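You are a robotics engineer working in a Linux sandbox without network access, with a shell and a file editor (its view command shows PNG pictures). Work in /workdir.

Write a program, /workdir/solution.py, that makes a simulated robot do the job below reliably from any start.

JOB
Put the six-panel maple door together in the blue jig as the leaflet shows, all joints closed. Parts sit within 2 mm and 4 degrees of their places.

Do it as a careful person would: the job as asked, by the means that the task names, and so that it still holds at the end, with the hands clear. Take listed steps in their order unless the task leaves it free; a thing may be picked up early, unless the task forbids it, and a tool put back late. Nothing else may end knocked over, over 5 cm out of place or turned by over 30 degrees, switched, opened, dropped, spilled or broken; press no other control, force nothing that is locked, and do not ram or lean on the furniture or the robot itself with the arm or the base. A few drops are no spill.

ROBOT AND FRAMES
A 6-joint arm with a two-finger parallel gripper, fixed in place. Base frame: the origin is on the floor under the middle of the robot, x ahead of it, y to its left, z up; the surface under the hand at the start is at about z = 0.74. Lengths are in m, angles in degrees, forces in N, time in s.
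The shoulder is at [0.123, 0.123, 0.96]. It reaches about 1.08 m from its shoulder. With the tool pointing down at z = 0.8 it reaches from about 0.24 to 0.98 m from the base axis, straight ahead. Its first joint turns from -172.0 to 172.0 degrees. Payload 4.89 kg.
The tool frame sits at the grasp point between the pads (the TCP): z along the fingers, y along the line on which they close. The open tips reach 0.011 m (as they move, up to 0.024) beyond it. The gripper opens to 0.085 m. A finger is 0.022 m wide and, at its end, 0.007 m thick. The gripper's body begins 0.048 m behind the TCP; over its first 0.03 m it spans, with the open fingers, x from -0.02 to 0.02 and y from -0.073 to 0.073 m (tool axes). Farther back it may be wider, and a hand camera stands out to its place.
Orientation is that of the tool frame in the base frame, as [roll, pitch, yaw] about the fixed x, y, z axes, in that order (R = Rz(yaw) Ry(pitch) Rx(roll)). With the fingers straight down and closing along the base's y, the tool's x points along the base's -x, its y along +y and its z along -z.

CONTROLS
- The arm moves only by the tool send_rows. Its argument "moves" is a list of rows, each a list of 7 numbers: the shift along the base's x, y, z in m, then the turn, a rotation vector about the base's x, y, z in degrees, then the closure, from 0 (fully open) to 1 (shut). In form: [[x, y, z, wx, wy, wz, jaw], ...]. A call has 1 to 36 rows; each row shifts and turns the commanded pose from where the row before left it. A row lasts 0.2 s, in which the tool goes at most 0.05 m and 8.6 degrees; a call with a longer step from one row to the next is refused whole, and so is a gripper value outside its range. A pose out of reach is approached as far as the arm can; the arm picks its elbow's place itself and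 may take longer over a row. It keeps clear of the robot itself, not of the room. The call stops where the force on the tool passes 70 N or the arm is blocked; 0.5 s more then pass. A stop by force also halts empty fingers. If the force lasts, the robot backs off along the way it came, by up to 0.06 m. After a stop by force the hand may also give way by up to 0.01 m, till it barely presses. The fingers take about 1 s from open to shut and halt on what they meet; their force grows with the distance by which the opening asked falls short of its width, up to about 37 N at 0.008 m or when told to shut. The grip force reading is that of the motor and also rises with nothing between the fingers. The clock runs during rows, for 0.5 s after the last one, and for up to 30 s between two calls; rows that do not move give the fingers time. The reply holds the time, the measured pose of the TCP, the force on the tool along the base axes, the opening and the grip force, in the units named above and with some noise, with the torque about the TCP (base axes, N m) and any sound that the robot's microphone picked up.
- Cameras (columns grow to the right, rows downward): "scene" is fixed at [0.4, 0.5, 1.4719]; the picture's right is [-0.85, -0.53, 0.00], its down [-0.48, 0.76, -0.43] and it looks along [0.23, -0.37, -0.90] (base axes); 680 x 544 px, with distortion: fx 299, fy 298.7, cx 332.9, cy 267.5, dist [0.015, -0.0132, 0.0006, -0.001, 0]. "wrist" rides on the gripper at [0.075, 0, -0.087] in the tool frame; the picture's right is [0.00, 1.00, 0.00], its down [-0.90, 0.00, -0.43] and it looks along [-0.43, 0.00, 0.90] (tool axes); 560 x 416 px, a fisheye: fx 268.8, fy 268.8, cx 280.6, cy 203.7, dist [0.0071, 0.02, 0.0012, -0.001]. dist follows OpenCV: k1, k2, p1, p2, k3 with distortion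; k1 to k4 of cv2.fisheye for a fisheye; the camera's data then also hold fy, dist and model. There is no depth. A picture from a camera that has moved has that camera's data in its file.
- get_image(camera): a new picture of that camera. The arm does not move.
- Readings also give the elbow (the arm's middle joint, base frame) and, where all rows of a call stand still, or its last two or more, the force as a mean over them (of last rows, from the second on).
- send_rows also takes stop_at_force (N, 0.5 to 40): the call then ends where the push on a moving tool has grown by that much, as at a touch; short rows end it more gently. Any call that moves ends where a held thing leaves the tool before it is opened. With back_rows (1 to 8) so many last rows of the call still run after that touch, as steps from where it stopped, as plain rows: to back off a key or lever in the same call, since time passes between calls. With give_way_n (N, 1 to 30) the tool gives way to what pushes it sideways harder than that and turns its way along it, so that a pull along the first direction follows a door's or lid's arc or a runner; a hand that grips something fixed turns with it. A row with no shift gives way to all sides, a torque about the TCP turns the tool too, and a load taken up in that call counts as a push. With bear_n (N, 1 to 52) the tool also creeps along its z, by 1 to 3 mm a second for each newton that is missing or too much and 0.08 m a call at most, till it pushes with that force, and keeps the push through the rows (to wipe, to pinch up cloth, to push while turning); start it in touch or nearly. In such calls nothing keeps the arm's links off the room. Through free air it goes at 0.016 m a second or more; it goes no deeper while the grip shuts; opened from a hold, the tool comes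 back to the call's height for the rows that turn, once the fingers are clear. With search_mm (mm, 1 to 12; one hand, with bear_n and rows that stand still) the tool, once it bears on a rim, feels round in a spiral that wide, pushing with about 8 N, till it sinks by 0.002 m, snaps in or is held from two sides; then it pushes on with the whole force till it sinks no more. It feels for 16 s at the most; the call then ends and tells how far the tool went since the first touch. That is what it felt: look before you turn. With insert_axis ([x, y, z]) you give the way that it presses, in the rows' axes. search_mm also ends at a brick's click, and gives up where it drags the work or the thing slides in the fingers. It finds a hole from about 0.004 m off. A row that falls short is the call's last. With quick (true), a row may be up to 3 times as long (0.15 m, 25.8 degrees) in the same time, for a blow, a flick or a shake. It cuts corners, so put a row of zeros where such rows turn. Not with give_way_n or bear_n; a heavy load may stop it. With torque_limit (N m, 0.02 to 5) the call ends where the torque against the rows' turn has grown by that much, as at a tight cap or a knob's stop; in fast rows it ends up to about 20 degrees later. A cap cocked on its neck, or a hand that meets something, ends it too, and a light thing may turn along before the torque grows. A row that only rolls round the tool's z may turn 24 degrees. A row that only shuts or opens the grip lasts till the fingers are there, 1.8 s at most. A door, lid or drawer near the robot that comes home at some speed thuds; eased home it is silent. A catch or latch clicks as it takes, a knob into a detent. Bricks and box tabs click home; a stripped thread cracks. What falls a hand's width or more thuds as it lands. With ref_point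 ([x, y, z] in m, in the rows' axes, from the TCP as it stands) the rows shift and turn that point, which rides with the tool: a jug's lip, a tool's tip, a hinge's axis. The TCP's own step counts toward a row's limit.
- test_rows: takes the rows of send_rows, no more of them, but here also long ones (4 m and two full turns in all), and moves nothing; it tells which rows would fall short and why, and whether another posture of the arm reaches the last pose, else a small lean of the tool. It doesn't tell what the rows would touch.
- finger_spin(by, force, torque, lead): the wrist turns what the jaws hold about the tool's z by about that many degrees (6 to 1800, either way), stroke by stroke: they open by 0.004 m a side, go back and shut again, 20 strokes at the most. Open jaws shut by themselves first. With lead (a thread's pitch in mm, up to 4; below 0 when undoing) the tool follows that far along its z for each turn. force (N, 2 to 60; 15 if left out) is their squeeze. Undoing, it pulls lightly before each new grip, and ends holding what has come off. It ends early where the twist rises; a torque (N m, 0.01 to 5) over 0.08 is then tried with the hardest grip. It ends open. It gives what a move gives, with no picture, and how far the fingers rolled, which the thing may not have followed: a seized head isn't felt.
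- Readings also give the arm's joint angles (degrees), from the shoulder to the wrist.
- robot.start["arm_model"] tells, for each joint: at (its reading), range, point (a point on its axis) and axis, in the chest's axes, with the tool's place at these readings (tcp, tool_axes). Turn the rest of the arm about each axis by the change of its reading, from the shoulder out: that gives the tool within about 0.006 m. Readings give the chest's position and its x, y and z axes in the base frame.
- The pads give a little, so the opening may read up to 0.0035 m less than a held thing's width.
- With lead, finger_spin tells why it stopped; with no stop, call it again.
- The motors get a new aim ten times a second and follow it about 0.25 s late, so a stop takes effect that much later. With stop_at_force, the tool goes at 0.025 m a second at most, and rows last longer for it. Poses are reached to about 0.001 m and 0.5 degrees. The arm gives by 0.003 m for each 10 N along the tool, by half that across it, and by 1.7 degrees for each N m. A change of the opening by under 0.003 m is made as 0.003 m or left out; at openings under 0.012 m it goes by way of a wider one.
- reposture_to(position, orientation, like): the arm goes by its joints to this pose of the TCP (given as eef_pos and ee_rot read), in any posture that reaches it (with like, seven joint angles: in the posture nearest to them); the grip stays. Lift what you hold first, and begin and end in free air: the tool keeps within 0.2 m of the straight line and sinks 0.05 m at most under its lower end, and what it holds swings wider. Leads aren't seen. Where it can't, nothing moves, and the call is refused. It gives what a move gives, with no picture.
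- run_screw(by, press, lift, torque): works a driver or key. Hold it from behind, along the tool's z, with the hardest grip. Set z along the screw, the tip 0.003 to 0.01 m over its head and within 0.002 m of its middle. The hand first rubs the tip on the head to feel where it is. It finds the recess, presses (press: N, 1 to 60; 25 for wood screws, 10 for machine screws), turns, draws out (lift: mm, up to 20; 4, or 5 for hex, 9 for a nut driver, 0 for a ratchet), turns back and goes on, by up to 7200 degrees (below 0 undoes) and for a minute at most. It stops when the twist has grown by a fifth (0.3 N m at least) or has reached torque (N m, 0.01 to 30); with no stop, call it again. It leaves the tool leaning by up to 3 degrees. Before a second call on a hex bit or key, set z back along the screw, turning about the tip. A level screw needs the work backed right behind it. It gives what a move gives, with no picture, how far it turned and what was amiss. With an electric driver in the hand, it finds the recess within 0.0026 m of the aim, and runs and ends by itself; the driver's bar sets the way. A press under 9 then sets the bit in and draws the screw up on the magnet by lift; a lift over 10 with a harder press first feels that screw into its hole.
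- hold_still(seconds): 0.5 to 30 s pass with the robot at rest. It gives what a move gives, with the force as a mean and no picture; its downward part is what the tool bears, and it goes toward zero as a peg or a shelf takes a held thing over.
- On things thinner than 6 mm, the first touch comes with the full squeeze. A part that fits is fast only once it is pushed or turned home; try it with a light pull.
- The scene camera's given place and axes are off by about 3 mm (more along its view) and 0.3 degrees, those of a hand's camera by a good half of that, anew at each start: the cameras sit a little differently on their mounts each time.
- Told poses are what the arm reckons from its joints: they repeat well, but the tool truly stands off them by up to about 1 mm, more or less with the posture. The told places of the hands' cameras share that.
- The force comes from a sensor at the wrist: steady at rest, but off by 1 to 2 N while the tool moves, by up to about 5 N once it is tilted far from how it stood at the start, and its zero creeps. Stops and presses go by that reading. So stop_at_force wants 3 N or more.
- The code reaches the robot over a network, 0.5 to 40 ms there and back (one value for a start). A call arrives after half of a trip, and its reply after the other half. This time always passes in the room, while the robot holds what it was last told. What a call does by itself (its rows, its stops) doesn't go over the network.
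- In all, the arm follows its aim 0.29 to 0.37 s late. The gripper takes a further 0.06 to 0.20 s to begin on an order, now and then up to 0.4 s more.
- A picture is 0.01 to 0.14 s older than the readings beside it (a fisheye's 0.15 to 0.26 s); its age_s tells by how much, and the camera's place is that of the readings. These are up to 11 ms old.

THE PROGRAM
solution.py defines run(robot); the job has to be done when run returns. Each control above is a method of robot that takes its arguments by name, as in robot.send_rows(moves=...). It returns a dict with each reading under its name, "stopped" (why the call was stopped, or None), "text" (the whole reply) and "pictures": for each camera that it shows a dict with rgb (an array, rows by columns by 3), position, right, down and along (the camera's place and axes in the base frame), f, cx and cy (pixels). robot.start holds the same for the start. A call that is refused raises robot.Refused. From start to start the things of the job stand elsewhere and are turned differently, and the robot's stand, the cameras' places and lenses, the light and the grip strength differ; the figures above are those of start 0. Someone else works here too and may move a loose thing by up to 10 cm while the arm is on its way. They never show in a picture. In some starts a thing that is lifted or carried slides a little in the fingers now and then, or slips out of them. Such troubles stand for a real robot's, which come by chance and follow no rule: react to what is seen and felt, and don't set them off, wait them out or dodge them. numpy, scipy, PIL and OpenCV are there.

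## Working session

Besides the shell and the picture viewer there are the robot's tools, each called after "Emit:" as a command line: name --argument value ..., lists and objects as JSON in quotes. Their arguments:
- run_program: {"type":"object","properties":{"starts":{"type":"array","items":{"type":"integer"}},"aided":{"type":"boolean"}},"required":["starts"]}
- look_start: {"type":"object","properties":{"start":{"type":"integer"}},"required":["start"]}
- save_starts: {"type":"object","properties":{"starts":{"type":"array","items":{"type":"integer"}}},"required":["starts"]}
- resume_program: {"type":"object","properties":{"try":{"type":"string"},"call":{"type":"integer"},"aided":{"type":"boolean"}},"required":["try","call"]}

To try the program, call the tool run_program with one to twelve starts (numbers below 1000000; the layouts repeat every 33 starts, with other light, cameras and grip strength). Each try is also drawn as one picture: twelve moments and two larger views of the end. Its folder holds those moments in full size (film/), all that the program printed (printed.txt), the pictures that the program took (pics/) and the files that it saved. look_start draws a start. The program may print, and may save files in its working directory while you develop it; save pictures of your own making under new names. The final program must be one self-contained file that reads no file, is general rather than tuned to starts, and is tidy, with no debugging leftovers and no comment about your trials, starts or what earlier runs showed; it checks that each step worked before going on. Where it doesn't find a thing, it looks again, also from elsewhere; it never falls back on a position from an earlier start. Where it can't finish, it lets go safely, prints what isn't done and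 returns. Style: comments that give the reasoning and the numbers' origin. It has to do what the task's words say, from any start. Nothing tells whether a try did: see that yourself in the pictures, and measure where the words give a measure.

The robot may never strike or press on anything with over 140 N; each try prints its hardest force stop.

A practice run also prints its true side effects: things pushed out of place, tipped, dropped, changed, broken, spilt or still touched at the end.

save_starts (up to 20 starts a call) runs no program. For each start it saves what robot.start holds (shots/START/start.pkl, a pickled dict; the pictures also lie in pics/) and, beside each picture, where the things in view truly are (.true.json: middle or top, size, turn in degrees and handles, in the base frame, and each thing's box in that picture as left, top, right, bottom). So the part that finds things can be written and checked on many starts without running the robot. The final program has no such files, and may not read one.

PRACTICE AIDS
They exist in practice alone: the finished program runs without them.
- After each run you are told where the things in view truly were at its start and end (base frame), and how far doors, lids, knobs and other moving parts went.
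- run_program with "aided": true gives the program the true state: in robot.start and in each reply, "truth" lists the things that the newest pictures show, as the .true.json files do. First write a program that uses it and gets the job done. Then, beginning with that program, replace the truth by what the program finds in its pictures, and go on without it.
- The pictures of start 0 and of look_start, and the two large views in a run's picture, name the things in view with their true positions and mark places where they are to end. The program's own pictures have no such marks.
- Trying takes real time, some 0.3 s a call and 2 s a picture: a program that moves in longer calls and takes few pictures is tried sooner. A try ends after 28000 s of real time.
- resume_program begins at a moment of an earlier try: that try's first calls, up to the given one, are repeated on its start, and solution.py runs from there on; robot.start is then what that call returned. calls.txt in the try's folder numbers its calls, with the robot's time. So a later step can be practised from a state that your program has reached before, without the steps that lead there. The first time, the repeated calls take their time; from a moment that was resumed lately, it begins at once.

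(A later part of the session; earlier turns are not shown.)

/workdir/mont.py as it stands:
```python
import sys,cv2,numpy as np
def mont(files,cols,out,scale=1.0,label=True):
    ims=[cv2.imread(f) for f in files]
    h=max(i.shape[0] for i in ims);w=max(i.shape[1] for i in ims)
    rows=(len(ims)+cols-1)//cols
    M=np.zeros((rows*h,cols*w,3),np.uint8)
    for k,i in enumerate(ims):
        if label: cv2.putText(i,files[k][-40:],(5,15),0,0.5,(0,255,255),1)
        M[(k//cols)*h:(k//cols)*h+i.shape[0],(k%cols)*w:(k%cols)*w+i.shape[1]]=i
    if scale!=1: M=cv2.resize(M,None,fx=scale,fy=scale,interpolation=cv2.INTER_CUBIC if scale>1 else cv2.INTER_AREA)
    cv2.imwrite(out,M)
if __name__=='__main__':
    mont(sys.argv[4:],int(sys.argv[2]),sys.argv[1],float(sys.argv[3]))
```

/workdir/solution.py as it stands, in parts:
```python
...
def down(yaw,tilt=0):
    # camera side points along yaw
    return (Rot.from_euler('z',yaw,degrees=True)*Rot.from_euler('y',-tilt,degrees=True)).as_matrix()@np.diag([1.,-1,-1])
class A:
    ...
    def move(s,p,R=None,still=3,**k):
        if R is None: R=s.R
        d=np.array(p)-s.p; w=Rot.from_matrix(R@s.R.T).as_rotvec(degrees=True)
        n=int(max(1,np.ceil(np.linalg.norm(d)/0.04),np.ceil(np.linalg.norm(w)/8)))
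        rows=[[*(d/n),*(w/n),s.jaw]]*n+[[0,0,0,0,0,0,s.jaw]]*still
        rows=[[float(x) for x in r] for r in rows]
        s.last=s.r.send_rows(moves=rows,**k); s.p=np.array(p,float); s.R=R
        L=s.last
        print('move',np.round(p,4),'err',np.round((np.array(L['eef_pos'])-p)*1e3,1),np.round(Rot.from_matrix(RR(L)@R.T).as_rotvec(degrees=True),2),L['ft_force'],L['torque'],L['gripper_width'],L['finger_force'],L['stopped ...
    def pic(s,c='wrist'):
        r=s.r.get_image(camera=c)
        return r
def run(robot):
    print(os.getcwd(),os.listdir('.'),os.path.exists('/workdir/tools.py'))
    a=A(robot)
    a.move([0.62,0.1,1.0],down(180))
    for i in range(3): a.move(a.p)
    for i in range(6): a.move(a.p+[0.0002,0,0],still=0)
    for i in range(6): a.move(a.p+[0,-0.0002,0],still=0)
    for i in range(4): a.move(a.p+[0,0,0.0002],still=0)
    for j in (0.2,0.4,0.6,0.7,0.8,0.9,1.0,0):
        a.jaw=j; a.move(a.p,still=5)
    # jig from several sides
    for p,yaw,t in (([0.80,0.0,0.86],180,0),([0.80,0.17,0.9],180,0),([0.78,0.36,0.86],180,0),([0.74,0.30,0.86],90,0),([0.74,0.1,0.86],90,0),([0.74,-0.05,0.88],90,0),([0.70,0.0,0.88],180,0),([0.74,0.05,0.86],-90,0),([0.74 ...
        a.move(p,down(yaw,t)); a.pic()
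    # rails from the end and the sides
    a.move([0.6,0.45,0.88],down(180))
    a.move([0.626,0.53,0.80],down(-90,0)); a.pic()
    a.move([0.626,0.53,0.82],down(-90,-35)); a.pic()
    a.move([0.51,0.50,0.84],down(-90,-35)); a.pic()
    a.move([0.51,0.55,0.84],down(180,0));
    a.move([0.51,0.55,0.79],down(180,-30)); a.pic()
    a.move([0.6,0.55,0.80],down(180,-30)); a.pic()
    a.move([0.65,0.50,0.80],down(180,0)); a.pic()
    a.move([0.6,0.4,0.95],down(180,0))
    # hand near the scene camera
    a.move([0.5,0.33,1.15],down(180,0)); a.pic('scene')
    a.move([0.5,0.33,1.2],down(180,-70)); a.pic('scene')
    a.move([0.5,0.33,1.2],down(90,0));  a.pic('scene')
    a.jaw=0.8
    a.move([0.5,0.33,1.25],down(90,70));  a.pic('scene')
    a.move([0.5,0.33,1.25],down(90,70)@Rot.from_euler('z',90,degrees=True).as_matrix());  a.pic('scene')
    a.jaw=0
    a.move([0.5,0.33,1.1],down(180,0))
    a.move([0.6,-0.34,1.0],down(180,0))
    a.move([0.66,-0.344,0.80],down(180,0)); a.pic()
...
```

```bash
cd /workdir; head -44 runs/004_start0/printed.txt | cut -c1-150; ls runs/004_start0/pics | grep png | tr '\n' ' '; python3 - <<'E'
import glob,cv2,numpy as np
f=sorted(glob.glob('runs/004_start0/pics/*scene.png'))[1:]
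from mont import mont
mont(f,3,'view/a.png',0.9)
E
```

```text
/workdir/runs/004_start0 ['.link', 'solution.py', 'printed.txt', 'pics'] True
move [0.62 0.1  1.  ] err [-0.5  0.  -0.5] [-0.  0.  0.] [0.1, -0.3, 0.0] [0.05, 0.0, 0.01] 0.0853 0.1 None
move [0.62 0.1  1.  ] err [-0.5 -0.1 -0.4] [-0.  0.  0.] [0.0, -0.2, 0.2] [0.03, 0.0, 0.0] 0.0853 0.2 None
move [0.62 0.1  1.  ] err [-0.5 -0.1 -0.4] [-0.  0.  0.] [0.1, -0.6, 0.3] [0.08, 0.01, 0.0] 0.0853 0.0 None
move [0.62 0.1  1.  ] err [-0.5 -0.1 -0.4] [-0.  0.  0.] [0.3, -0.3, 0.1] [0.04, 0.03, 0.01] 0.0853 0.0 None
move [0.6202 0.1    1.    ] err [-0.7 -0.1 -0.5] [-0.  0.  0.] [0.2, -0.2, 0.3] [0.03, 0.03, 0.01] 0.0853 0.1 None
move [0.6204 0.1    1.    ] err [-0.9 -0.1 -0.4] [-0.  0.  0.] [-0.1, -0.4, 0.2] [0.05, -0.02, 0.0] 0.0853 0.1 None
move [0.6206 0.1    1.    ] err [-0.5  0.3 -0.4] [-0.  0.  0.] [-0.2, -0.5, -0.3] [0.06, -0.04, 0.01] 0.0853 0.1 None
move [0.6208 0.1    1.    ] err [-0.1 -0.7 -0.4] [-0.  0.  0.] [-0.4, -0.2, 0.3] [0.01, -0.06, 0.01] 0.0853 0.0 None
move [0.621 0.1   1.   ] err [-0.5 -0.3 -0.3] [-0.  0.  0.] [-0.2, -0.3, 0.3] [0.04, -0.04, 0.01] 0.0853 0.1 None
move [0.6212 0.1    1.    ] err [-0.8 -0.3 -0.3] [-0.  0.  0.] [-0.4, -0.2, 0.3] [0.03, -0.05, 0.0] 0.0853 0.1 None
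move [0.6212 0.0998 1.    ] err [-0.7 -0.1 -0.3] [-0.  0.  0.] [-0.4, -0.3, 0.4] [0.04, -0.07, 0.01] 0.0853 0.0 None
move [0.6212 0.0996 1.    ] err [-0.8  0.1 -0.3] [-0.  0.  0.] [-0.3, -0.3, 0.2] [0.04, -0.05, 0.01] 0.0853 0.0 None
move [0.6212 0.0994 1.    ] err [-0.2 -0.6 -0.3] [-0.  0.  0.] [-0.4, -0.1, 0.4] [0.0, -0.06, 0.02] 0.0853 0.1 None
move [0.6212 0.0992 1.    ] err [-0.2 -0.3 -0.3] [-0.  0.  0.] [-0.7, -0.3, 0.2] [0.02, -0.1, 0.02] 0.0853 0.1 None
move [0.6212 0.099  1.    ] err [-0.2 -0.1 -0.3] [-0.  0.  0.] [-0.4, -0.4, 0.0] [0.05, -0.07, 0.01] 0.0853 0.1 None
move [0.6212 0.0988 1.    ] err [-0.2  0.1 -0.3] [-0.  0.  0.] [-0.4, -0.2, 0.3] [0.01, -0.07, 0.01] 0.0853 0.1 None
move [0.6212 0.0988 1.0002] err [-0.2  0.1 -0.5] [-0.  0.  0.] [-0.6, -0.4, 0.3] [0.04, -0.1, 0.01] 0.0853 0.1 None
move [0.6212 0.0988 1.0004] err [-0.2  0.   0.2] [-0.  0.  0.] [-0.1, 0.4, 0.2] [-0.07, 0.0, 0.0] 0.0853 0.0 None
move [0.6212 0.0988 1.0006] err [-0.1  0.   0. ] [-0.  0.  0.] [0.0, 0.3, 0.3] [-0.06, 0.0, 0.0] 0.0853 0.1 None
move [0.6212 0.0988 1.0008] err [-0.2  0.  -0.2] [-0.  0.  0.] [0.0, 0.2, 0.0] [-0.04, 0.01, 0.0] 0.0853 0.2 None
move [0.6212 0.0988 1.0008] err [-0.1  0.  -0.2] [-0.  0.  0.] [0.0, 0.3, -0.1] [-0.06, 0.01, 0.0] 0.0684 0.1 None
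move [0.6212 0.0988 1.0008] err [-0.1  0.  -0.2] [-0.  0.  0.] [0.0, 0.1, 0.1] [-0.03, 0.0, 0.0] 0.0512 0.0 None
move [0.6212 0.0988 1.0008] err [-0.1  0.  -0.2] [-0.  0.  0.] [-0.1, 0.3, 0.1] [-0.05, -0.01, 0.01] 0.0344 0.1 None
move [0.6212 0.0988 1.0008] err [-0.1  0.  -0.2] [-0.  0.  0.] [-0.2, 0.2, 0.1] [-0.05, -0.02, 0.0] 0.0252 0.0 None
move [0.6212 0.0988 1.0008] err [-0.2  0.  -0.2] [-0.  0.  0.] [-0.2, 0.4, 0.0] [-0.07, -0.02, 0.0] 0.0172 0.0 None
move [0.6212 0.0988 1.0008] err [-0.1  0.  -0.2] [-0.  0.  0.] [-0.1, 0.5, 0.1] [-0.09, -0.01, 0.0] 0.0088 0.0 None
move [0.6212 0.0988 1.0008] err [-0.2  0.  -0.2] [-0.  0.  0.] [-0.2, 0.4, 0.2] [-0.08, -0.03, -0.01] 0.0 29.3 None
move [0.6212 0.0988 1.0008] err [-0.2  0.  -0.2] [-0.  0.  0.] [0.1, 0.3, 0.0] [-0.05, 0.01, 0.0] 0.0853 0.0 None
move [0.8  0.   0.86] err [-1.2  0.2 -0.3] [-0.  0.  0.] [0.0, 0.6, 0.2] [-0.08, 0.01, -0.01] 0.0853 0.1 None
move [0.8  0.17 0.9 ] err [-0.7  0.1  0.2] [-0.  0.  0.] [-0.6, 0.1, 0.6] [0.0, -0.09, 0.01] 0.0853 0.1 None
move [0.78 0.36 0.86] err [-0.9 -0.1  0.1] [-0.  0.  0.] [0.2, -0.4, 0.2] [0.06, 0.03, 0.01] 0.0853 0.1 None
move [0.74 0.3  0.86] err [-0.2  0.1  0. ] [-0.1 -0.   0.1] [0.2, 0.1, 0.0] [0.01, 0.04, 0.0] 0.0853 0.1 None
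move [0.74 0.1  0.86] err [-0.1 -0.5 -0.2] [-0.1 -0.   0.2] [0.0, 0.2, -0.2] [-0.03, 0.01, 0.01] 0.0853 0.0 None
move [ 0.74 -0.05  0.88] err [-0.2 -0.5  0. ] [-0.1 -0.   0.1] [0.2, 0.3, -0.2] [-0.05, 0.04, 0.01] 0.0853 0.2 None
move [0.7  0.   0.88] err [0.6 0.5 0.3] [-0.3  0.1 -0.2] [0.9, -0.5, -0.4] [0.07, 0.13, -0.01] 0.0853 0.0 None
move [0.74 0.05 0.86] err [-0.3  0.2 -0.3] [ 0.   0.2 -0.1] [-0.5, -0.2, 0.0] [0.02, -0.08, 0.01] 0.0853 0.1 None
move [0.74 0.25 0.86] err [-0.6  0.7 -0.5] [ 0.   0.2 -0.1] [-0.1, -0.4, 0.1] [0.06, -0.03, 0.01] 0.0853 0.1 None
move [0.74 0.42 0.86] err [-0.5  0.7 -0.2] [ 0.   0.2 -0.1] [-0.1, -1.0, -0.3] [0.15, -0.01, 0.0] 0.0853 0.1 None
move [0.72 0.38 0.86] err [-0.7  0.8 -0.3] [ 0.  -0.1  0.1] [-0.2, 0.3, 0.0] [0.0, 0.0, -0.02] 0.0853 0.1 None
move [0.72 0.   0.86] err [-0.8  0.7 -0.3] [ 0.  -0.1  0.1] [-0.2, 0.0, 0.0] [0.04, -0.01, -0.01] 0.0853 0.0 None
move [0.68 0.   0.81] err [-0.2  1.   0. ] [-0.07  0.1   0.03] [0.2, -0.7, 0.4] [0.14, 0.11, 0.07] 0.0853 0.0 None
move [0.68 0.38 0.81] err [-0.5  1.3 -0.3] [-0.   0.2  0.1] [0.1, -0.9, 0.3] [0.17, 0.09, 0.08] 0.0853 0.1 None
move [0.6  0.45 0.88] err [-0.5  1.  -0.4] [ 0.  -0.1  0.2] [0.4, -0.5, -0.2] [0.08, 0.07, 0.0] 0.0853 0.1 None
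000_scene.png 000_wrist.png 037_wrist.png 040_wrist.png 042_wrist.png 045_wrist.png 047_wrist.png 049_wrist.png 052_wrist.png 054_wrist.png 057_wrist.png 059_wrist.png 062_wrist.png 064_wrist.png 067_wrist.png 069_wrist.png 073_wrist.png 076_wrist.png 078_wrist.png 082_wrist.png 084_wrist.png 087_wrist.png 090_scene.png 092_scene.png 094_scene.png 096_scene.png 098_scene.png 103_wrist.png 108_wrist.png 
```

View /workdir/view/a.png

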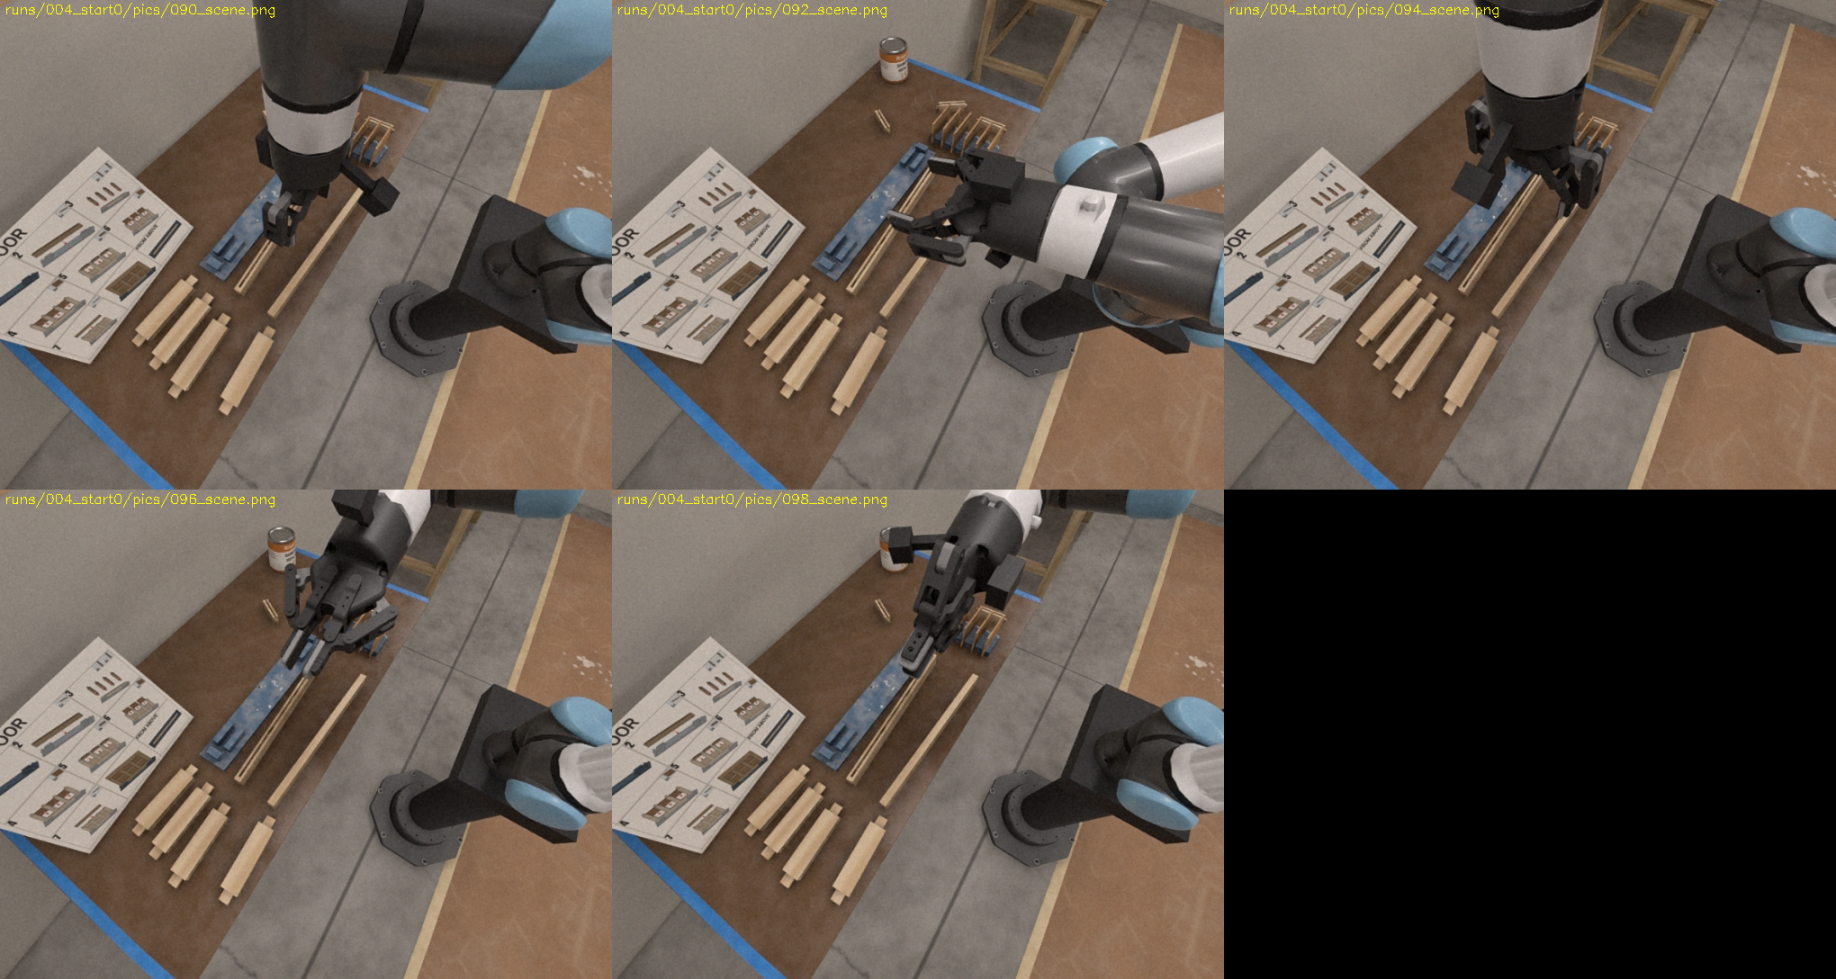

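```bash
cd /workdir; python3 - <<'E'
s=open('solution.py').read()
s=s[:s.index('def run')]
s=s.replace("L['ft_force'],L['torque'],L['gripper_width'],L['finger_force'],L['stopped'])","L['elbow'],L['joint angles'],L['ft_force'],L['clock'])")
s+='''
def run(robot):
    a=A(robot)
    a.move([0.75,0.2,0.95],down(90))
    print('y steps')
    for i in range(24): a.move(a.p+[0,0.0001,0],still=0)
    print('x steps')
    for i in range(24): a.move(a.p+[0.0001,0,0],still=0)
    p=a.p.copy()
    print('return')
    for i in range(12):
        t=p+[0.0002*i,0.0002*i,0]
        rows=[[0,0,0.004,0,0,0,0],[*(t-a.p-[0,0,0.004]),0,0,0,0]]
        robot.send_rows(moves=[[float(x) for x in r] for r in rows]); a.p=t; a.move(t,still=0)
    print('slow')
    for i in range(8):
        t=a.p+[0.0,0.0,-0.003]
        robot.send_rows(moves=[[0,0,-0.0005,0,0,0,0]]*6); a.p=t; a.move(t,still=0)
    print('slow stop')
    for i in range(8):
        t=a.p+[0.0,0.0,-0.003]
        r=robot.send_rows(moves=[[0,0,-0.0005,0,0,0,0]]*6,stop_at_force=5); a.p=t; a.move(t,still=0)
    print(r['text'])
    print(robot.hold_still(seconds=3)['text'])
    print(robot.test_rows(moves=[[0.5,0,0,0,0,0,0]])['text'])
'''
open('solution.py','w').write(s)
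E
```

```text
(no output)
```

Emit:
run_program --starts '[0]' --aided true

```text
start 0: the program ran to its end; ended at 121 s after 107 calls; force stops 0; side effects: none; picture: runs/005_start0/film.png
truly, at the start (base frame, m): maple stile middle [0.65, 0.19, 0.762], turned -87.0 degrees; maple stile middle [0.52, 0.194, 0.762], turned -92.0 degrees; end rail middle [0.508, 0.56, 0.749], turned 3.0 degrees; middle rail middle [0.626, 0.596, 0.749], turned 2.0 degrees; middle rail middle [0.702, 0.578, 0.749], turned 0.0 degrees; end rail middle [0.774, 0.563, 0.749], turned -2.0 degrees; door panel middle [0.533, -0.215, 0.79], turned -90.0 degrees; door panel middle [0.573, -0.215, 0.79], turned -90.0 degrees; door panel middle [0.613, -0.215, 0.79], turned -90.0 degrees; door panel middle [0.653, -0.216, 0.79], turned -90.0 degrees; door panel middle [0.693, -0.216, 0.79], turned -90.0 degrees; door panel middle [0.733, -0.216, 0.79], turned -90.0 degrees; maple muntin middle [0.937, -0.146, 0.755], turned -32.0 degrees; maple muntin middle [0.589, -0.344, 0.755], turned 2.0 degrees; maple muntin middle [0.761, -0.356, 0.755], turned 37.0 degrees; panel holder middle [0.633, -0.216, 0.752], turned -90.0 degrees
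truly, at the end (base frame, m): maple stile middle [0.65, 0.19, 0.762], turned -87.0 degrees; maple stile middle [0.52, 0.194, 0.762], turned -92.0 degrees; end rail middle [0.508, 0.56, 0.749], turned 3.0 degrees; middle rail middle [0.626, 0.596, 0.749], turned 2.0 degrees; middle rail middle [0.702, 0.578, 0.749], turned 0.0 degrees; end rail middle [0.774, 0.563, 0.749], turned -2.0 degrees; door panel middle [0.533, -0.215, 0.79], turned -90.0 degrees; door panel middle [0.573, -0.215, 0.79], turned -90.0 degrees; door panel middle [0.613, -0.215, 0.79], turned -90.0 degrees; door panel middle [0.653, -0.216, 0.79], turned -90.0 degrees; door panel middle [0.693, -0.216, 0.79], turned -90.0 degrees; door panel middle [0.733, -0.216, 0.79], turned -90.0 degrees; maple muntin middle [0.937, -0.146, 0.755], turned -32.0 degrees; maple muntin middle [0.589, -0.344, 0.755], turned 2.0 degrees; maple muntin middle [0.761, -0.356, 0.755], turned 37.0 degrees; frame leaflet middle [0.957, 0.56, 0.873], turned -84.0 degrees
2046 0.929 ] err [-0.3 -0.3 -0.1] [-0.  -0.3  0. ] [0.301, 0.0311, 1.309] [5.8, 34.9, 0.0, 75.7, 110.9, 90.1, 95.7] [0.0, -0.1, 0.9] 91.9
move [0.7546 0.2046 0.926 ] err [-0.4  0.   0.5] [-0.  -0.3  0. ] [0.3019, 0.0311, 1.3079] [5.8, 35.0, 0.0, 75.9, 111.2, 90.1, 95.7] [0.0, -0.5, 0.2] 94.8
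slow stop
move [0.7546 0.2046 0.923 ] err [-0.3  0.1  0.5] [-0.  -0.3  0. ] [0.3031, 0.032, 1.307] [5.8, 35.2, 0.0, 76.1, 111.6, 90.1, 95.7] [0.4, 0.1, 0.8] 97.6
move [0.7546 0.2046 0.92  ] err [-0.4  0.1  0.5] [-0.  -0.3  0. ] [0.3039, 0.0321, 1.3071] [5.8, 35.3, 0.0, 76.3, 111.9, 90.1, 95.7] [-0.1, 0.1, 0.4] 100.4
move [0.7546 0.2046 0.917 ] err [-0.5  0.   0.5] [-0.  -0.3  0. ] [0.3049, 0.032, 1.306] [5.8, 35.5, 0.0, 76.5, 112.3, 90.1, 95.7] [0.0, 0.5, 0.7] 103.3
move [0.7546 0.2046 0.914 ] err [-0.4  0.1  0.5] [-0.  -0.3  0. ] [0.3059, 0.032, 1.3051] [5.8, 35.7, 0.0, 76.7, 112.7, 90.1, 95.7] [-0.3, -0.3, 0.1] 106.1
move [0.7546 0.2046 0.911 ] err [-0.3  0.   0.5] [-0.  -0.3  0. ] [0.3068, 0.032, 1.305] [5.8, 35.8, 0.0, 77.0, 113.0, 90.1, 95.7] [0.0, -0.1, 0.4] 108.9
move [0.7546 0.2046 0.908 ] err [-0.5  0.1  0.4] [-0.  -0.3  0. ] [0.3081, 0.0319, 1.3041] [5.8, 36.0, 0.0, 77.2, 113.4, 90.1, 95.7] [0.1, 0.0, 0.6] 111.8
move [0.7546 0.2046 0.905 ] err [-0.5  0.2  0. ] [-0.  -0.3  0. ] [0.3089, 0.0321, 1.3029] [5.8, 36.1, 0.0, 77.4, 113.8, 90.1, 95.7] [-0.2, -0.8, 0.4] 114.6
move [0.7546 0.2046 0.902 ] err [-0.3  0.2  0.4] [-0.  -0.3  0. ] [0.31, 0.032, 1.3018] [5.8, 36.3, 0.0, 77.5, 114.1, 90.1, 95.8] [0.3, -0.5, 0.1] 117.4
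clock: 116.5
eef_pos: [0.7543, 0.2048, 0.9024]
ee_rot: [179.7, 0.0, 90.0]
ft_force: [0.1, -0.8, 0.3]
torque: [0.11, 0.01, 0.01]
gripper_width: 0.0853
finger_force: 0.2
joint angles: [5.8, 36.3, 0.0, 77.5, 114.1, 90.1, 95.8]
elbow: [0.31, 0.032, 1.3018]
joints allow a turn about the tool's z of: [80.0, -270.0]
chest position: [-0.0001, 0.0001, 0.96]
chest axes: [[1.0, 0.0, 0.0], [0.0, 1.0, 0.0], [0.0, 0.0, 1.0]]
clock: 120.9
eef_pos: [0.7543, 0.2048, 0.9024]
ee_rot: [179.7, 0.0, 90.0]
ft_force: [0.3, -0.5, 0.3]
mean force: [0.3, -0.5, 0.27]
torque: [0.07, 0.03, 0.02]
gripper_width: 0.0853
finger_force: 0.1
joint angles: [5.8, 36.3, 0.0, 77.5, 114.1, 90.1, 95.8]
elbow: [0.31, 0.032, 1.3018]
chest position: [-0.0001, 0.0001, 0.96]
chest axes: [[1.0, 0.0, 0.0], [0.0, 1.0, 0.0], [0.0, 0.0, 1.0]]
would fall short: row 1 (row 1: joint 3 at its end (1 is at the shoulder); short by 0.311 m and 0.0 degrees; no clear posture reaches the last pose from here)
```

```bash
cd /workdir; cat runs/005_start0/printed.txt | sed 's/^move \[[^]]*\]//' | cut -c1-170
```

```text
 err [-0.1  0.3 -0.4] [-0.  -0.3  0. ] [0.291, 0.0291, 1.3157] [5.4, 33.2, 0.0, 75.3, 108.8, 90.1, 95.4] [0.0, -0.5, 0.2] 3.7
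y steps
 err [-0.2  0.2 -0.4] [-0.  -0.3  0. ] [0.291, 0.0291, 1.3157] [5.4, 33.2, 0.0, 75.3, 108.8, 90.1, 95.4] [0.2, -0.4, -0.1] 4.6
 err [-0.2  0.1 -0.4] [-0.  -0.3  0. ] [0.291, 0.0291, 1.3157] [5.4, 33.2, 0.0, 75.3, 108.8, 90.1, 95.4] [0.2, -0.6, -0.1] 5.6
 err [-0.2  0.  -0.4] [-0.  -0.3  0. ] [0.291, 0.0291, 1.3157] [5.4, 33.2, 0.0, 75.3, 108.8, 90.1, 95.4] [0.1, -0.4, 0.0] 6.5
 err [-0.2 -0.1 -0.4] [-0.  -0.3  0. ] [0.291, 0.0291, 1.3157] [5.4, 33.2, 0.0, 75.3, 108.8, 90.1, 95.4] [0.0, -0.5, -0.2] 7.4
 err [-0.2 -0.2 -0.4] [-0.  -0.3  0. ] [0.291, 0.0291, 1.3157] [5.4, 33.2, 0.0, 75.3, 108.8, 90.1, 95.4] [0.2, -0.7, -0.1] 8.3
 err [-0.2 -0.3 -0.4] [-0.  -0.3  0. ] [0.291, 0.0291, 1.3157] [5.4, 33.2, 0.0, 75.3, 108.8, 90.1, 95.4] [0.0, -0.5, 0.0] 9.2
 err [-0.2 -0.4 -0.4] [-0.  -0.3  0. ] [0.291, 0.0291, 1.3157] [5.4, 33.2, 0.0, 75.3, 108.8, 90.1, 95.4] [0.0, -0.2, 0.0] 10.1
 err [-0.2 -0.5 -0.4] [-0.  -0.3  0. ] [0.291, 0.0291, 1.3157] [5.4, 33.2, 0.0, 75.3, 108.8, 90.1, 95.4] [0.2, -0.4, 0.1] 11.1
 err [-0.2 -0.6 -0.4] [-0.  -0.3  0. ] [0.291, 0.0291, 1.3157] [5.4, 33.2, 0.0, 75.3, 108.8, 90.1, 95.4] [0.1, -0.7, 0.0] 12.0
 err [-0.1 -0.2 -0.5] [-0.  -0.3  0. ] [0.2908, 0.029, 1.315] [5.5, 33.3, 0.0, 75.2, 108.7, 90.1, 95.5] [-0.3, -0.3, 0.5] 12.9
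 err [-0.1 -0.4 -0.4] [-0.  -0.3  0. ] [0.2908, 0.029, 1.315] [5.5, 33.2, 0.0, 75.2, 108.7, 90.1, 95.5] [-0.1, -0.1, 0.5] 13.8
 err [-0.1 -0.5 -0.4] [-0.  -0.3  0. ] [0.2908, 0.029, 1.315] [5.5, 33.3, 0.0, 75.2, 108.7, 90.1, 95.5] [0.0, -0.2, 0.1] 14.7
 err [-0.1 -0.6 -0.4] [-0.  -0.3  0. ] [0.2908, 0.029, 1.315] [5.5, 33.2, 0.0, 75.2, 108.7, 90.1, 95.5] [-0.1, -0.2, 0.3] 15.6
 err [-0.1 -0.7 -0.4] [-0.  -0.3  0. ] [0.2908, 0.029, 1.315] [5.5, 33.2, 0.0, 75.2, 108.7, 90.1, 95.5] [-0.1, -0.2, 0.2] 16.6
 err [-0.1 -0.8 -0.4] [-0.  -0.3  0. ] [0.2908, 0.029, 1.315] [5.5, 33.3, 0.0, 75.2, 108.7, 90.1, 95.5] [0.0, -0.3, 0.2] 17.5
 err [-0.1 -0.9 -0.4] [-0.  -0.3  0. ] [0.2908, 0.029, 1.315] [5.5, 33.3, 0.0, 75.2, 108.7, 90.1, 95.5] [-0.3, -0.4, 0.2] 18.4
 err [-0.1 -1.  -0.4] [-0.  -0.3  0. ] [0.2908, 0.029, 1.315] [5.5, 33.2, 0.0, 75.2, 108.7, 90.1, 95.5] [0.1, -0.3, 0.4] 19.3
 err [-0.6  0.1 -0.2] [-0.  -0.3  0. ] [0.2911, 0.0301, 1.3158] [5.6, 33.2, 0.0, 75.3, 108.8, 90.1, 95.5] [0.1, -0.2, 0.3] 20.2
 err [-0.6 -0.1 -0.2] [-0.  -0.3  0. ] [0.2911, 0.0301, 1.3158] [5.6, 33.2, 0.0, 75.3, 108.8, 90.1, 95.5] [0.1, -0.5, 0.2] 21.1
 err [-0.6 -0.2 -0.2] [-0.  -0.3  0. ] [0.2911, 0.0301, 1.3158] [5.6, 33.2, 0.0, 75.3, 108.8, 90.1, 95.5] [0.0, -0.4, 0.1] 22.1
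 err [-0.6 -0.3 -0.2] [-0.  -0.3  0. ] [0.2911, 0.0301, 1.3158] [5.6, 33.2, 0.0, 75.3, 108.8, 90.1, 95.5] [0.1, -0.6, 0.2] 23.0
 err [-0.6 -0.4 -0.2] [-0.  -0.3  0. ] [0.2911, 0.0301, 1.3158] [5.6, 33.2, 0.0, 75.3, 108.8, 90.1, 95.5] [-0.1, -0.5, 0.2] 23.9
 err [-0.1 -0.1 -0.1] [-0.  -0.3  0. ] [0.292, 0.0298, 1.3148] [5.6, 33.3, 0.0, 75.1, 108.7, 90.1, 95.6] [0.0, -0.1, 0.2] 24.8
 err [-0.1 -0.3  0. ] [-0.  -0.3  0. ] [0.2909, 0.03, 1.3149] [5.6, 33.3, 0.0, 75.1, 108.7, 90.1, 95.6] [0.1, -0.2, 0.3] 25.7
x steps
 err [-0.2 -0.3 -0.1] [-0.  -0.3  0. ] [0.2909, 0.03, 1.3149] [5.6, 33.3, 0.0, 75.1, 108.7, 90.1, 95.6] [-0.2, -0.2, 0.3] 26.6
 err [-0.3 -0.3 -0.1] [-0.  -0.3  0. ] [0.2909, 0.03, 1.3149] [5.6, 33.3, 0.0, 75.1, 108.7, 90.1, 95.6] [0.0, -0.3, 0.5] 27.6
 err [-0.4 -0.3 -0.1] [-0.  -0.3  0. ] [0.2909, 0.03, 1.3149] [5.6, 33.3, 0.0, 75.1, 108.7, 90.1, 95.6] [0.0, -0.4, 0.2] 28.5
 err [-0.5 -0.3 -0.1] [-0.  -0.3  0. ] [0.2909, 0.03, 1.3149] [5.6, 33.3, 0.0, 75.1, 108.7, 90.1, 95.6] [-0.4, 0.0, 0.4] 29.4
 err [-0.6 -0.3  0. ] [-0.  -0.3  0. ] [0.2909, 0.03, 1.3149] [5.6, 33.3, 0.0, 75.1, 108.7, 90.1, 95.6] [0.0, -0.3, 0.4] 30.3
 err [-0.7 -0.3 -0.1] [-0.  -0.3  0. ] [0.2909, 0.03, 1.3149] [5.6, 33.3, 0.0, 75.1, 108.7, 90.1, 95.6] [-0.1, -0.3, 0.3] 31.2
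 err [-0.1  0.  -0.4] [-0.  -0.3  0. ] [0.292, 0.03, 1.315] [5.6, 33.4, 0.0, 75.0, 108.6, 90.1, 95.6] [0.2, -0.3, 0.5] 32.1
 err [-0.2 -0.1 -0.3] [-0.  -0.3  0. ] [0.292, 0.03, 1.315] [5.6, 33.4, 0.0, 75.0, 108.6, 90.1, 95.6] [0.2, -0.5, 0.7] 33.0
 err [-0.3 -0.1 -0.3] [-0.  -0.3  0. ] [0.292, 0.03, 1.315] [5.6, 33.4, 0.0, 75.0, 108.6, 90.1, 95.6] [0.1, -0.5, 0.6] 34.0
 err [-0.4 -0.1 -0.3] [-0.  -0.3  0. ] [0.292, 0.03, 1.315] [5.6, 33.4, 0.0, 75.0, 108.6, 90.1, 95.6] [0.0, -0.6, 0.4] 34.9
 err [-0.5 -0.1 -0.3] [-0.  -0.3  0. ] [0.292, 0.03, 1.315] [5.6, 33.4, 0.0, 75.0, 108.6, 90.1, 95.6] [0.4, -0.4, 0.4] 35.8
 err [-0.6 -0.1 -0.3] [-0.  -0.3  0. ] [0.292, 0.03, 1.315] [5.6, 33.4, 0.0, 75.0, 108.6, 90.1, 95.6] [0.3, -0.5, 0.6] 36.7
 err [-0.7 -0.1 -0.3] [-0.  -0.3  0. ] [0.292, 0.03, 1.315] [5.6, 33.4, 0.0, 75.0, 108.6, 90.1, 95.6] [0.3, -0.5, 0.6] 37.6
 err [-0.8 -0.1 -0.3] [-0.  -0.3  0. ] [0.292, 0.03, 1.315] [5.6, 33.4, 0.0, 75.0, 108.6, 90.1, 95.6] [0.3, -0.5, 0.4] 38.5
 err [-0.1  0.5  0.2] [-0.  -0.3  0. ] [0.293, 0.0302, 1.3139] [5.7, 33.5, 0.0, 74.8, 108.5, 90.1, 95.6] [-0.1, -0.3, 0.3] 39.5
 err [-0.2  0.4  0.2] [-0.  -0.3  0. ] [0.293, 0.0302, 1.3139] [5.7, 33.5, 0.0, 74.8, 108.5, 90.1, 95.6] [0.0, -0.3, 0.6] 40.4
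 err [-0.3  0.4  0.2] [-0.  -0.3  0. ] [0.293, 0.0302, 1.3139] [5.7, 33.5, 0.0, 74.8, 108.5, 90.1, 95.6] [-0.1, -0.2, 0.4] 41.3
 err [ 0.  -0.5  0.1] [-0.  -0.3  0. ] [0.293, 0.0302, 1.3139] [5.6, 33.5, 0.0, 74.7, 108.5, 90.1, 95.5] [0.4, -0.6, 0.6] 42.2
 err [-0.2 -0.5  0.1] [-0.  -0.3  0. ] [0.293, 0.0302, 1.3139] [5.6, 33.5, 0.0, 74.7, 108.5, 90.1, 95.5] [0.2, -0.6, 0.5] 43.1
 err [-0.3 -0.5  0.1] [-0.  -0.3  0. ] [0.293, 0.0302, 1.3139] [5.6, 33.5, 0.0, 74.7, 108.5, 90.1, 95.5] [0.4, -0.4, 0.6] 44.0
 err [-0.4 -0.5  0.1] [-0.  -0.3  0. ] [0.293, 0.0302, 1.3139] [5.6, 33.5, 0.0, 74.7, 108.5, 90.1, 95.5] [0.1, -0.5, 0.5] 45.0
 err [-0.5 -0.5  0.1] [-0.  -0.3  0. ] [0.293, 0.0302, 1.3139] [5.6, 33.5, 0.0, 74.7, 108.5, 90.1, 95.5] [0.2, -0.6, 0.6] 45.9
 err [-0.6 -0.5  0.1] [-0.  -0.3  0. ] [0.293, 0.0302, 1.3139] [5.6, 33.5, 0.0, 74.7, 108.5, 90.1, 95.5] [0.0, -0.6, 0.6] 46.8
 err [-0.7 -0.5  0.1] [-0.  -0.3  0. ] [0.293, 0.0302, 1.3139] [5.6, 33.5, 0.0, 74.7, 108.5, 90.1, 95.5] [0.2, -0.6, 0.5] 47.7
return
 err [-0.7 -0.4  0. ] [-0.  -0.3  0. ] [0.293, 0.0302, 1.3139] [5.6, 33.5, 0.0, 74.7, 108.5, 90.1, 95.5] [0.2, -0.1, 0.3] 49.7
 err [-0.3 -0.3  0.1] [-0.  -0.3  0. ] [0.293, 0.0302, 1.3139] [5.6, 33.6, 0.0, 74.6, 108.5, 90.1, 95.6] [0.1, -0.4, 0.0] 51.8
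 err [-0.5 -0.5  0.4] [-0.  -0.3  0. ] [0.293, 0.0302, 1.3139] [5.6, 33.6, 0.0, 74.5, 108.4, 90.1, 95.6] [0.4, -0.3, 0.1] 53.8
 err [ 0.  -0.3  0. ] [-0.  -0.3  0. ] [0.2939, 0.03, 1.314] [5.6, 33.7, 0.0, 74.4, 108.4, 90.1, 95.6] [0.4, 0.0, 0.5] 55.8
 err [-0.2 -0.5  0.2] [-0.  -0.3  0. ] [0.2939, 0.03, 1.314] [5.6, 33.7, 0.0, 74.4, 108.4, 90.1, 95.6] [0.7, 0.3, 0.4] 57.9
 err [0.3 0.1 0.5] [-0.  -0.3  0. ] [0.2951, 0.03, 1.3127] [5.7, 33.8, 0.0, 74.2, 108.3, 90.1, 95.6] [0.5, -0.5, 0.3] 59.9
 err [ 0.  -0.1  0.4] [-0.  -0.3  0. ] [0.2951, 0.03, 1.3127] [5.7, 33.8, 0.0, 74.2, 108.3, 90.1, 95.6] [0.4, -0.1, 0.3] 62.0
 err [-0.1 -0.4 -0.4] [-0.  -0.3  0. ] [0.2951, 0.03, 1.3127] [5.7, 33.8, 0.0, 74.3, 108.4, 90.1, 95.6] [0.0, 0.0, -0.3] 64.0
 err [-0.6 -0.5  0.4] [-0.  -0.3  0. ] [0.2951, 0.03, 1.3127] [5.7, 33.8, 0.0, 74.2, 108.3, 90.1, 95.6] [-0.1, -0.2, 0.2] 66.0
 err [ 0.1 -0.4 -0.3] [-0.  -0.3  0. ] [0.2948, 0.0301, 1.3131] [5.7, 33.9, 0.0, 74.1, 108.3, 90.1, 95.7] [0.2, -0.2, -0.2] 68.1
 err [-0.1 -0.5 -0.1] [-0.  -0.3  0. ] [0.2948, 0.0301, 1.3131] [5.7, 33.9, 0.0, 74.1, 108.3, 90.1, 95.7] [-0.3, -0.4, 0.3] 70.1
 err [-0.3  0.4  0.3] [-0.  -0.3  0. ] [0.296, 0.0311, 1.312] [5.8, 34.0, 0.0, 73.9, 108.2, 90.1, 95.8] [0.0, 0.3, 0.4] 72.1
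slow
 err [0.3 0.  0.4] [-0.  -0.3  0. ] [0.2971, 0.031, 1.3122] [5.8, 34.1, 0.0, 74.1, 108.5, 90.1, 95.7] [-0.1, 0.1, 0.4] 75.0
 err [0.1 0.3 0. ] [-0.  -0.3  0. ] [0.2979, 0.031, 1.311] [5.8, 34.3, 0.0, 74.4, 109.0, 90.1, 95.7] [-0.3, -0.1, 0.1] 77.8
 err [-0.4 -0.2  0.3] [-0.  -0.3  0. ] [0.2979, 0.031, 1.311] [5.8, 34.3, 0.0, 74.8, 109.4, 90.1, 95.7] [0.3, 0.0, 0.4] 80.6
 err [-0.5 -0.2  0. ] [-0.  -0.3  0. ] [0.2981, 0.031, 1.3101] [5.8, 34.4, 0.0, 75.0, 109.8, 90.1, 95.7] [0.3, -0.1, 0.6] 83.5
 err [-0.4 -0.2 -0.2] [-0.  -0.3  0. ] [0.2991, 0.031, 1.3101] [5.8, 34.6, 0.0, 75.3, 110.2, 90.1, 95.7] [0.3, -0.5, 0.3] 86.3
 err [-0.4 -0.3  0.2] [-0.  -0.3  0. ] [0.3, 0.031, 1.3089] [5.8, 34.7, 0.0, 75.5, 110.5, 90.1, 95.7] [0.3, -0.3, 0.7] 89.1
 err [-0.3 -0.3 -0.1] [-0.  -0.3  0. ] [0.301, 0.0311, 1.309] [5.8, 34.9, 0.0, 75.7, 110.9, 90.1, 95.7] [0.0, -0.1, 0.9] 91.9
 err [-0.4  0.   0.5] [-0.  -0.3  0. ] [0.3019, 0.0311, 1.3079] [5.8, 35.0, 0.0, 75.9, 111.2, 90.1, 95.7] [0.0, -0.5, 0.2] 94.8
slow stop
 err [-0.3  0.1  0.5] [-0.  -0.3  0. ] [0.3031, 0.032, 1.307] [5.8, 35.2, 0.0, 76.1, 111.6, 90.1, 95.7] [0.4, 0.1, 0.8] 97.6
 err [-0.4  0.1  0.5] [-0.  -0.3  0. ] [0.3039, 0.0321, 1.3071] [5.8, 35.3, 0.0, 76.3, 111.9, 90.1, 95.7] [-0.1, 0.1, 0.4] 100.4
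 err [-0.5  0.   0.5] [-0.  -0.3  0. ] [0.3049, 0.032, 1.306] [5.8, 35.5, 0.0, 76.5, 112.3, 90.1, 95.7] [0.0, 0.5, 0.7] 103.3
 err [-0.4  0.1  0.5] [-0.  -0.3  0. ] [0.3059, 0.032, 1.3051] [5.8, 35.7, 0.0, 76.7, 112.7, 90.1, 95.7] [-0.3, -0.3, 0.1] 106.1
 err [-0.3  0.   0.5] [-0.  -0.3  0. ] [0.3068, 0.032, 1.305] [5.8, 35.8, 0.0, 77.0, 113.0, 90.1, 95.7] [0.0, -0.1, 0.4] 108.9
 err [-0.5  0.1  0.4] [-0.  -0.3  0. ] [0.3081, 0.0319, 1.3041] [5.8, 36.0, 0.0, 77.2, 113.4, 90.1, 95.7] [0.1, 0.0, 0.6] 111.8
 err [-0.5  0.2  0. ] [-0.  -0.3  0. ] [0.3089, 0.0321, 1.3029] [5.8, 36.1, 0.0, 77.4, 113.8, 90.1, 95.7] [-0.2, -0.8, 0.4] 114.6
 err [-0.3  0.2  0.4] [-0.  -0.3  0. ] [0.31, 0.032, 1.3018] [5.8, 36.3, 0.0, 77.5, 114.1, 90.1, 95.8] [0.3, -0.5, 0.1] 117.4
clock: 116.5
eef_pos: [0.7543, 0.2048, 0.9024]
ee_rot: [179.7, 0.0, 90.0]
ft_force: [0.1, -0.8, 0.3]
torque: [0.11, 0.01, 0.01]
gripper_width: 0.0853
finger_force: 0.2
joint angles: [5.8, 36.3, 0.0, 77.5, 114.1, 90.1, 95.8]
elbow: [0.31, 0.032, 1.3018]
joints allow a turn about the tool's z of: [80.0, -270.0]
chest position: [-0.0001, 0.0001, 0.96]
chest axes: [[1.0, 0.0, 0.0], [0.0, 1.0, 0.0], [0.0, 0.0, 1.0]]
clock: 120.9
eef_pos: [0.7543, 0.2048, 0.9024]
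ee_rot: [179.7, 0.0, 90.0]
ft_force: [0.3, -0.5, 0.3]
mean force: [0.3, -0.5, 0.27]
torque: [0.07, 0.03, 0.02]
gripper_width: 0.0853
finger_force: 0.1
joint angles: [5.8, 36.3, 0.0, 77.5, 114.1, 90.1, 95.8]
elbow: [0.31, 0.032, 1.3018]
chest position: [-0.0001, 0.0001, 0.96]
chest axes: [[1.0, 0.0, 0.0], [0.0, 1.0, 0.0], [0.0, 0.0, 1.0]]
would fall short: row 1 (row 1: joint 3 at its end (1 is at the shoulder); short by 0.311 m and 0.0 degrees; no clear posture reaches the last pose from here)
```

```bash
cd /workdir; python3 - <<'E'
s=open('solution.py').read()
s=s[:s.index('def run')]
s+='''
def run(robot):
    a=A(robot)
    a.move([0.70,0.38,0.9],down(180))
    a.move([0.70,0.38,0.81],down(180))
    a.pic()
    for i in range(14): a.move(a.p+[0,0.00015,0],still=2); a.pic()
    for i in range(14): a.move(a.p+[0.00015,0,0],still=2); a.pic()
'''
open('solution.py','w').write(s)
E
```

```text
(no output)
```

Emit:
run_program --starts '[0]' --aided true

```text
start 0: the program ran to its end; ended at 43 s after 59 calls; force stops 0; side effects: none; picture: runs/006_start0/film.png
truly, at the start (base frame, m): maple stile middle [0.65, 0.19, 0.762], turned -87.0 degrees; maple stile middle [0.52, 0.194, 0.762], turned -92.0 degrees; end rail middle [0.508, 0.56, 0.749], turned 3.0 degrees; middle rail middle [0.626, 0.596, 0.749], turned 2.0 degrees; middle rail middle [0.702, 0.578, 0.749], turned 0.0 degrees; end rail middle [0.774, 0.563, 0.749], turned -2.0 degrees; door panel middle [0.533, -0.215, 0.79], turned -90.0 degrees; door panel middle [0.573, -0.215, 0.79], turned -90.0 degrees; door panel middle [0.613, -0.215, 0.79], turned -90.0 degrees; door panel middle [0.653, -0.216, 0.79], turned -90.0 degrees; door panel middle [0.693, -0.216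, 0.79], turned -90.0 degrees; door panel middle [0.733, -0.216, 0.79], turned -90.0 degrees; maple muntin middle [0.937, -0.146, 0.755], turned -32.0 degrees; maple muntin middle [0.589, -0.344, 0.755], turned 2.0 degrees; maple muntin middle [0.761, -0.356, 0.755], turned 37.0 degrees; panel holder middle [0.633, -0.216, 0.752], turned -90.0 degrees
truly, at the end (base frame, m): maple stile middle [0.65, 0.19, 0.762], turned -87.0 degrees; maple stile middle [0.52, 0.194, 0.762], turned -92.0 degrees; end rail middle [0.508, 0.56, 0.749], turned 3.0 degrees; middle rail middle [0.626, 0.596, 0.749], turned 2.0 degrees; middle rail middle [0.702, 0.578, 0.749], turned 0.0 degrees; end rail middle [0.774, 0.563, 0.749], turned -2.0 degrees; door panel middle [0.533, -0.215, 0.79], turned -90.0 degrees; door panel middle [0.693, -0.216, 0.79], turned -90.0 degrees; door panel middle [0.733, -0.216, 0.79], turned -90.0 degrees; maple muntin middle [0.937, -0.146, 0.755], turned -32.0 degrees; maple muntin middle [0.761, -0.356, 0.755], turned 37.0 degrees; frame leaflet middle [0.957, 0.56, 0.873], turned -84.0 degrees
 [20.5, 45.0, 0.0, 77.0, 122.1, 90.0, 20.5] [0.5, -0.3, 0.5] 21.9
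move [0.7    0.3819 0.81  ] err [ 0.  -0.3  0.5] [-0.  0.  0.] [0.339, 0.1122, 1.2612] [20.5, 45.0, 0.0, 77.0, 122.1, 90.0, 20.5] [0.3, -0.2, 0.3] 23.2
move [0.7    0.3821 0.81  ] err [ 0.  -0.5  0.5] [-0.  0.  0.] [0.339, 0.1122, 1.2612] [20.5, 45.0, 0.0, 77.0, 122.1, 90.0, 20.5] [0.5, -0.4, 0.6] 24.5
move [0.7001 0.3821 0.81  ] err [-0.1 -0.5  0.5] [-0.  0.  0.] [0.339, 0.1122, 1.2612] [20.5, 45.0, 0.0, 77.0, 122.1, 90.0, 20.5] [0.3, -0.3, 0.2] 25.8
move [0.7003 0.3821 0.81  ] err [ 0.2 -0.2  0.6] [-0.  0.  0.] [0.339, 0.1121, 1.2599] [20.5, 45.1, 0.0, 76.9, 122.0, 90.0, 20.5] [0.2, 0.0, 0.3] 27.2
move [0.7004 0.3821 0.81  ] err [ 0.1 -0.3  0.7] [-0.  0.  0.] [0.339, 0.1121, 1.2599] [20.5, 45.1, 0.0, 76.9, 122.0, 90.0, 20.5] [0.0, 0.0, 0.4] 28.5
move [0.7006 0.3821 0.81  ] err [-0.1 -0.3  0.7] [-0.  0.  0.] [0.339, 0.1121, 1.2599] [20.5, 45.1, 0.0, 76.9, 122.0, 90.0, 20.5] [-0.1, 0.1, 0.6] 29.8
move [0.7007 0.3821 0.81  ] err [-0.2 -0.3  0.7] [-0.  0.  0.] [0.339, 0.1121, 1.2599] [20.5, 45.1, 0.0, 76.9, 122.0, 90.0, 20.5] [0.1, 0.2, 0.3] 31.2
move [0.7009 0.3821 0.81  ] err [-0.4 -0.3  0.7] [-0.  0.  0.] [0.339, 0.1121, 1.2599] [20.5, 45.1, 0.0, 76.9, 122.0, 90.0, 20.5] [0.2, 0.0, 0.3] 32.5
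move [0.701  0.3821 0.81  ] err [-0.5 -0.3  0.7] [-0.  0.  0.] [0.339, 0.1121, 1.2599] [20.5, 45.1, 0.0, 76.9, 122.0, 90.0, 20.5] [0.2, -0.1, 0.3] 33.9
move [0.7012 0.3821 0.81  ] err [-0.7 -0.3  0.7] [-0.  0.  0.] [0.339, 0.1121, 1.2599] [20.5, 45.1, 0.0, 76.9, 122.0, 90.0, 20.5] [0.3, 0.2, 0.3] 35.2
move [0.7013 0.3821 0.81  ] err [-0.8 -0.3  0.7] [-0.  0.  0.] [0.339, 0.1121, 1.2599] [20.5, 45.1, 0.0, 76.9, 122.0, 90.0, 20.5] [0.3, 0.2, 0.5] 36.5
move [0.7015 0.3821 0.81  ] err [-0.1 -0.2  0.7] [-0.  0.  0.] [0.3398, 0.112, 1.2602] [20.4, 45.1, 0.0, 76.7, 121.9, 90.0, 20.4] [-0.3, -0.3, 0.0] 37.8
move [0.7016 0.3821 0.81  ] err [-0.2 -0.2  0.7] [-0.  0.  0.] [0.3398, 0.112, 1.2602] [20.4, 45.1, 0.0, 76.7, 121.9, 90.0, 20.4] [-0.3, -0.5, -0.1] 39.2
move [0.7018 0.3821 0.81  ] err [-0.4 -0.2  0.7] [-0.  0.  0.] [0.3398, 0.112, 1.2602] [20.4, 45.1, 0.0, 76.7, 121.9, 90.0, 20.4] [-0.4, -0.1, -0.1] 40.5
move [0.7019 0.3821 0.81  ] err [-0.5 -0.2  0.7] [-0.  0.  0.] [0.3398, 0.112, 1.2602] [20.4, 45.1, 0.0, 76.7, 121.9, 90.0, 20.4] [-0.3, -0.1, 0.0] 41.8
move [0.7021 0.3821 0.81  ] err [-0.7 -0.2  0.7] [-0.  0.  0.] [0.3398, 0.112, 1.2602] [20.4, 45.1, 0.0, 76.7, 121.9, 90.0, 20.4] [-0.3, -0.4, -0.1] 43.2
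```

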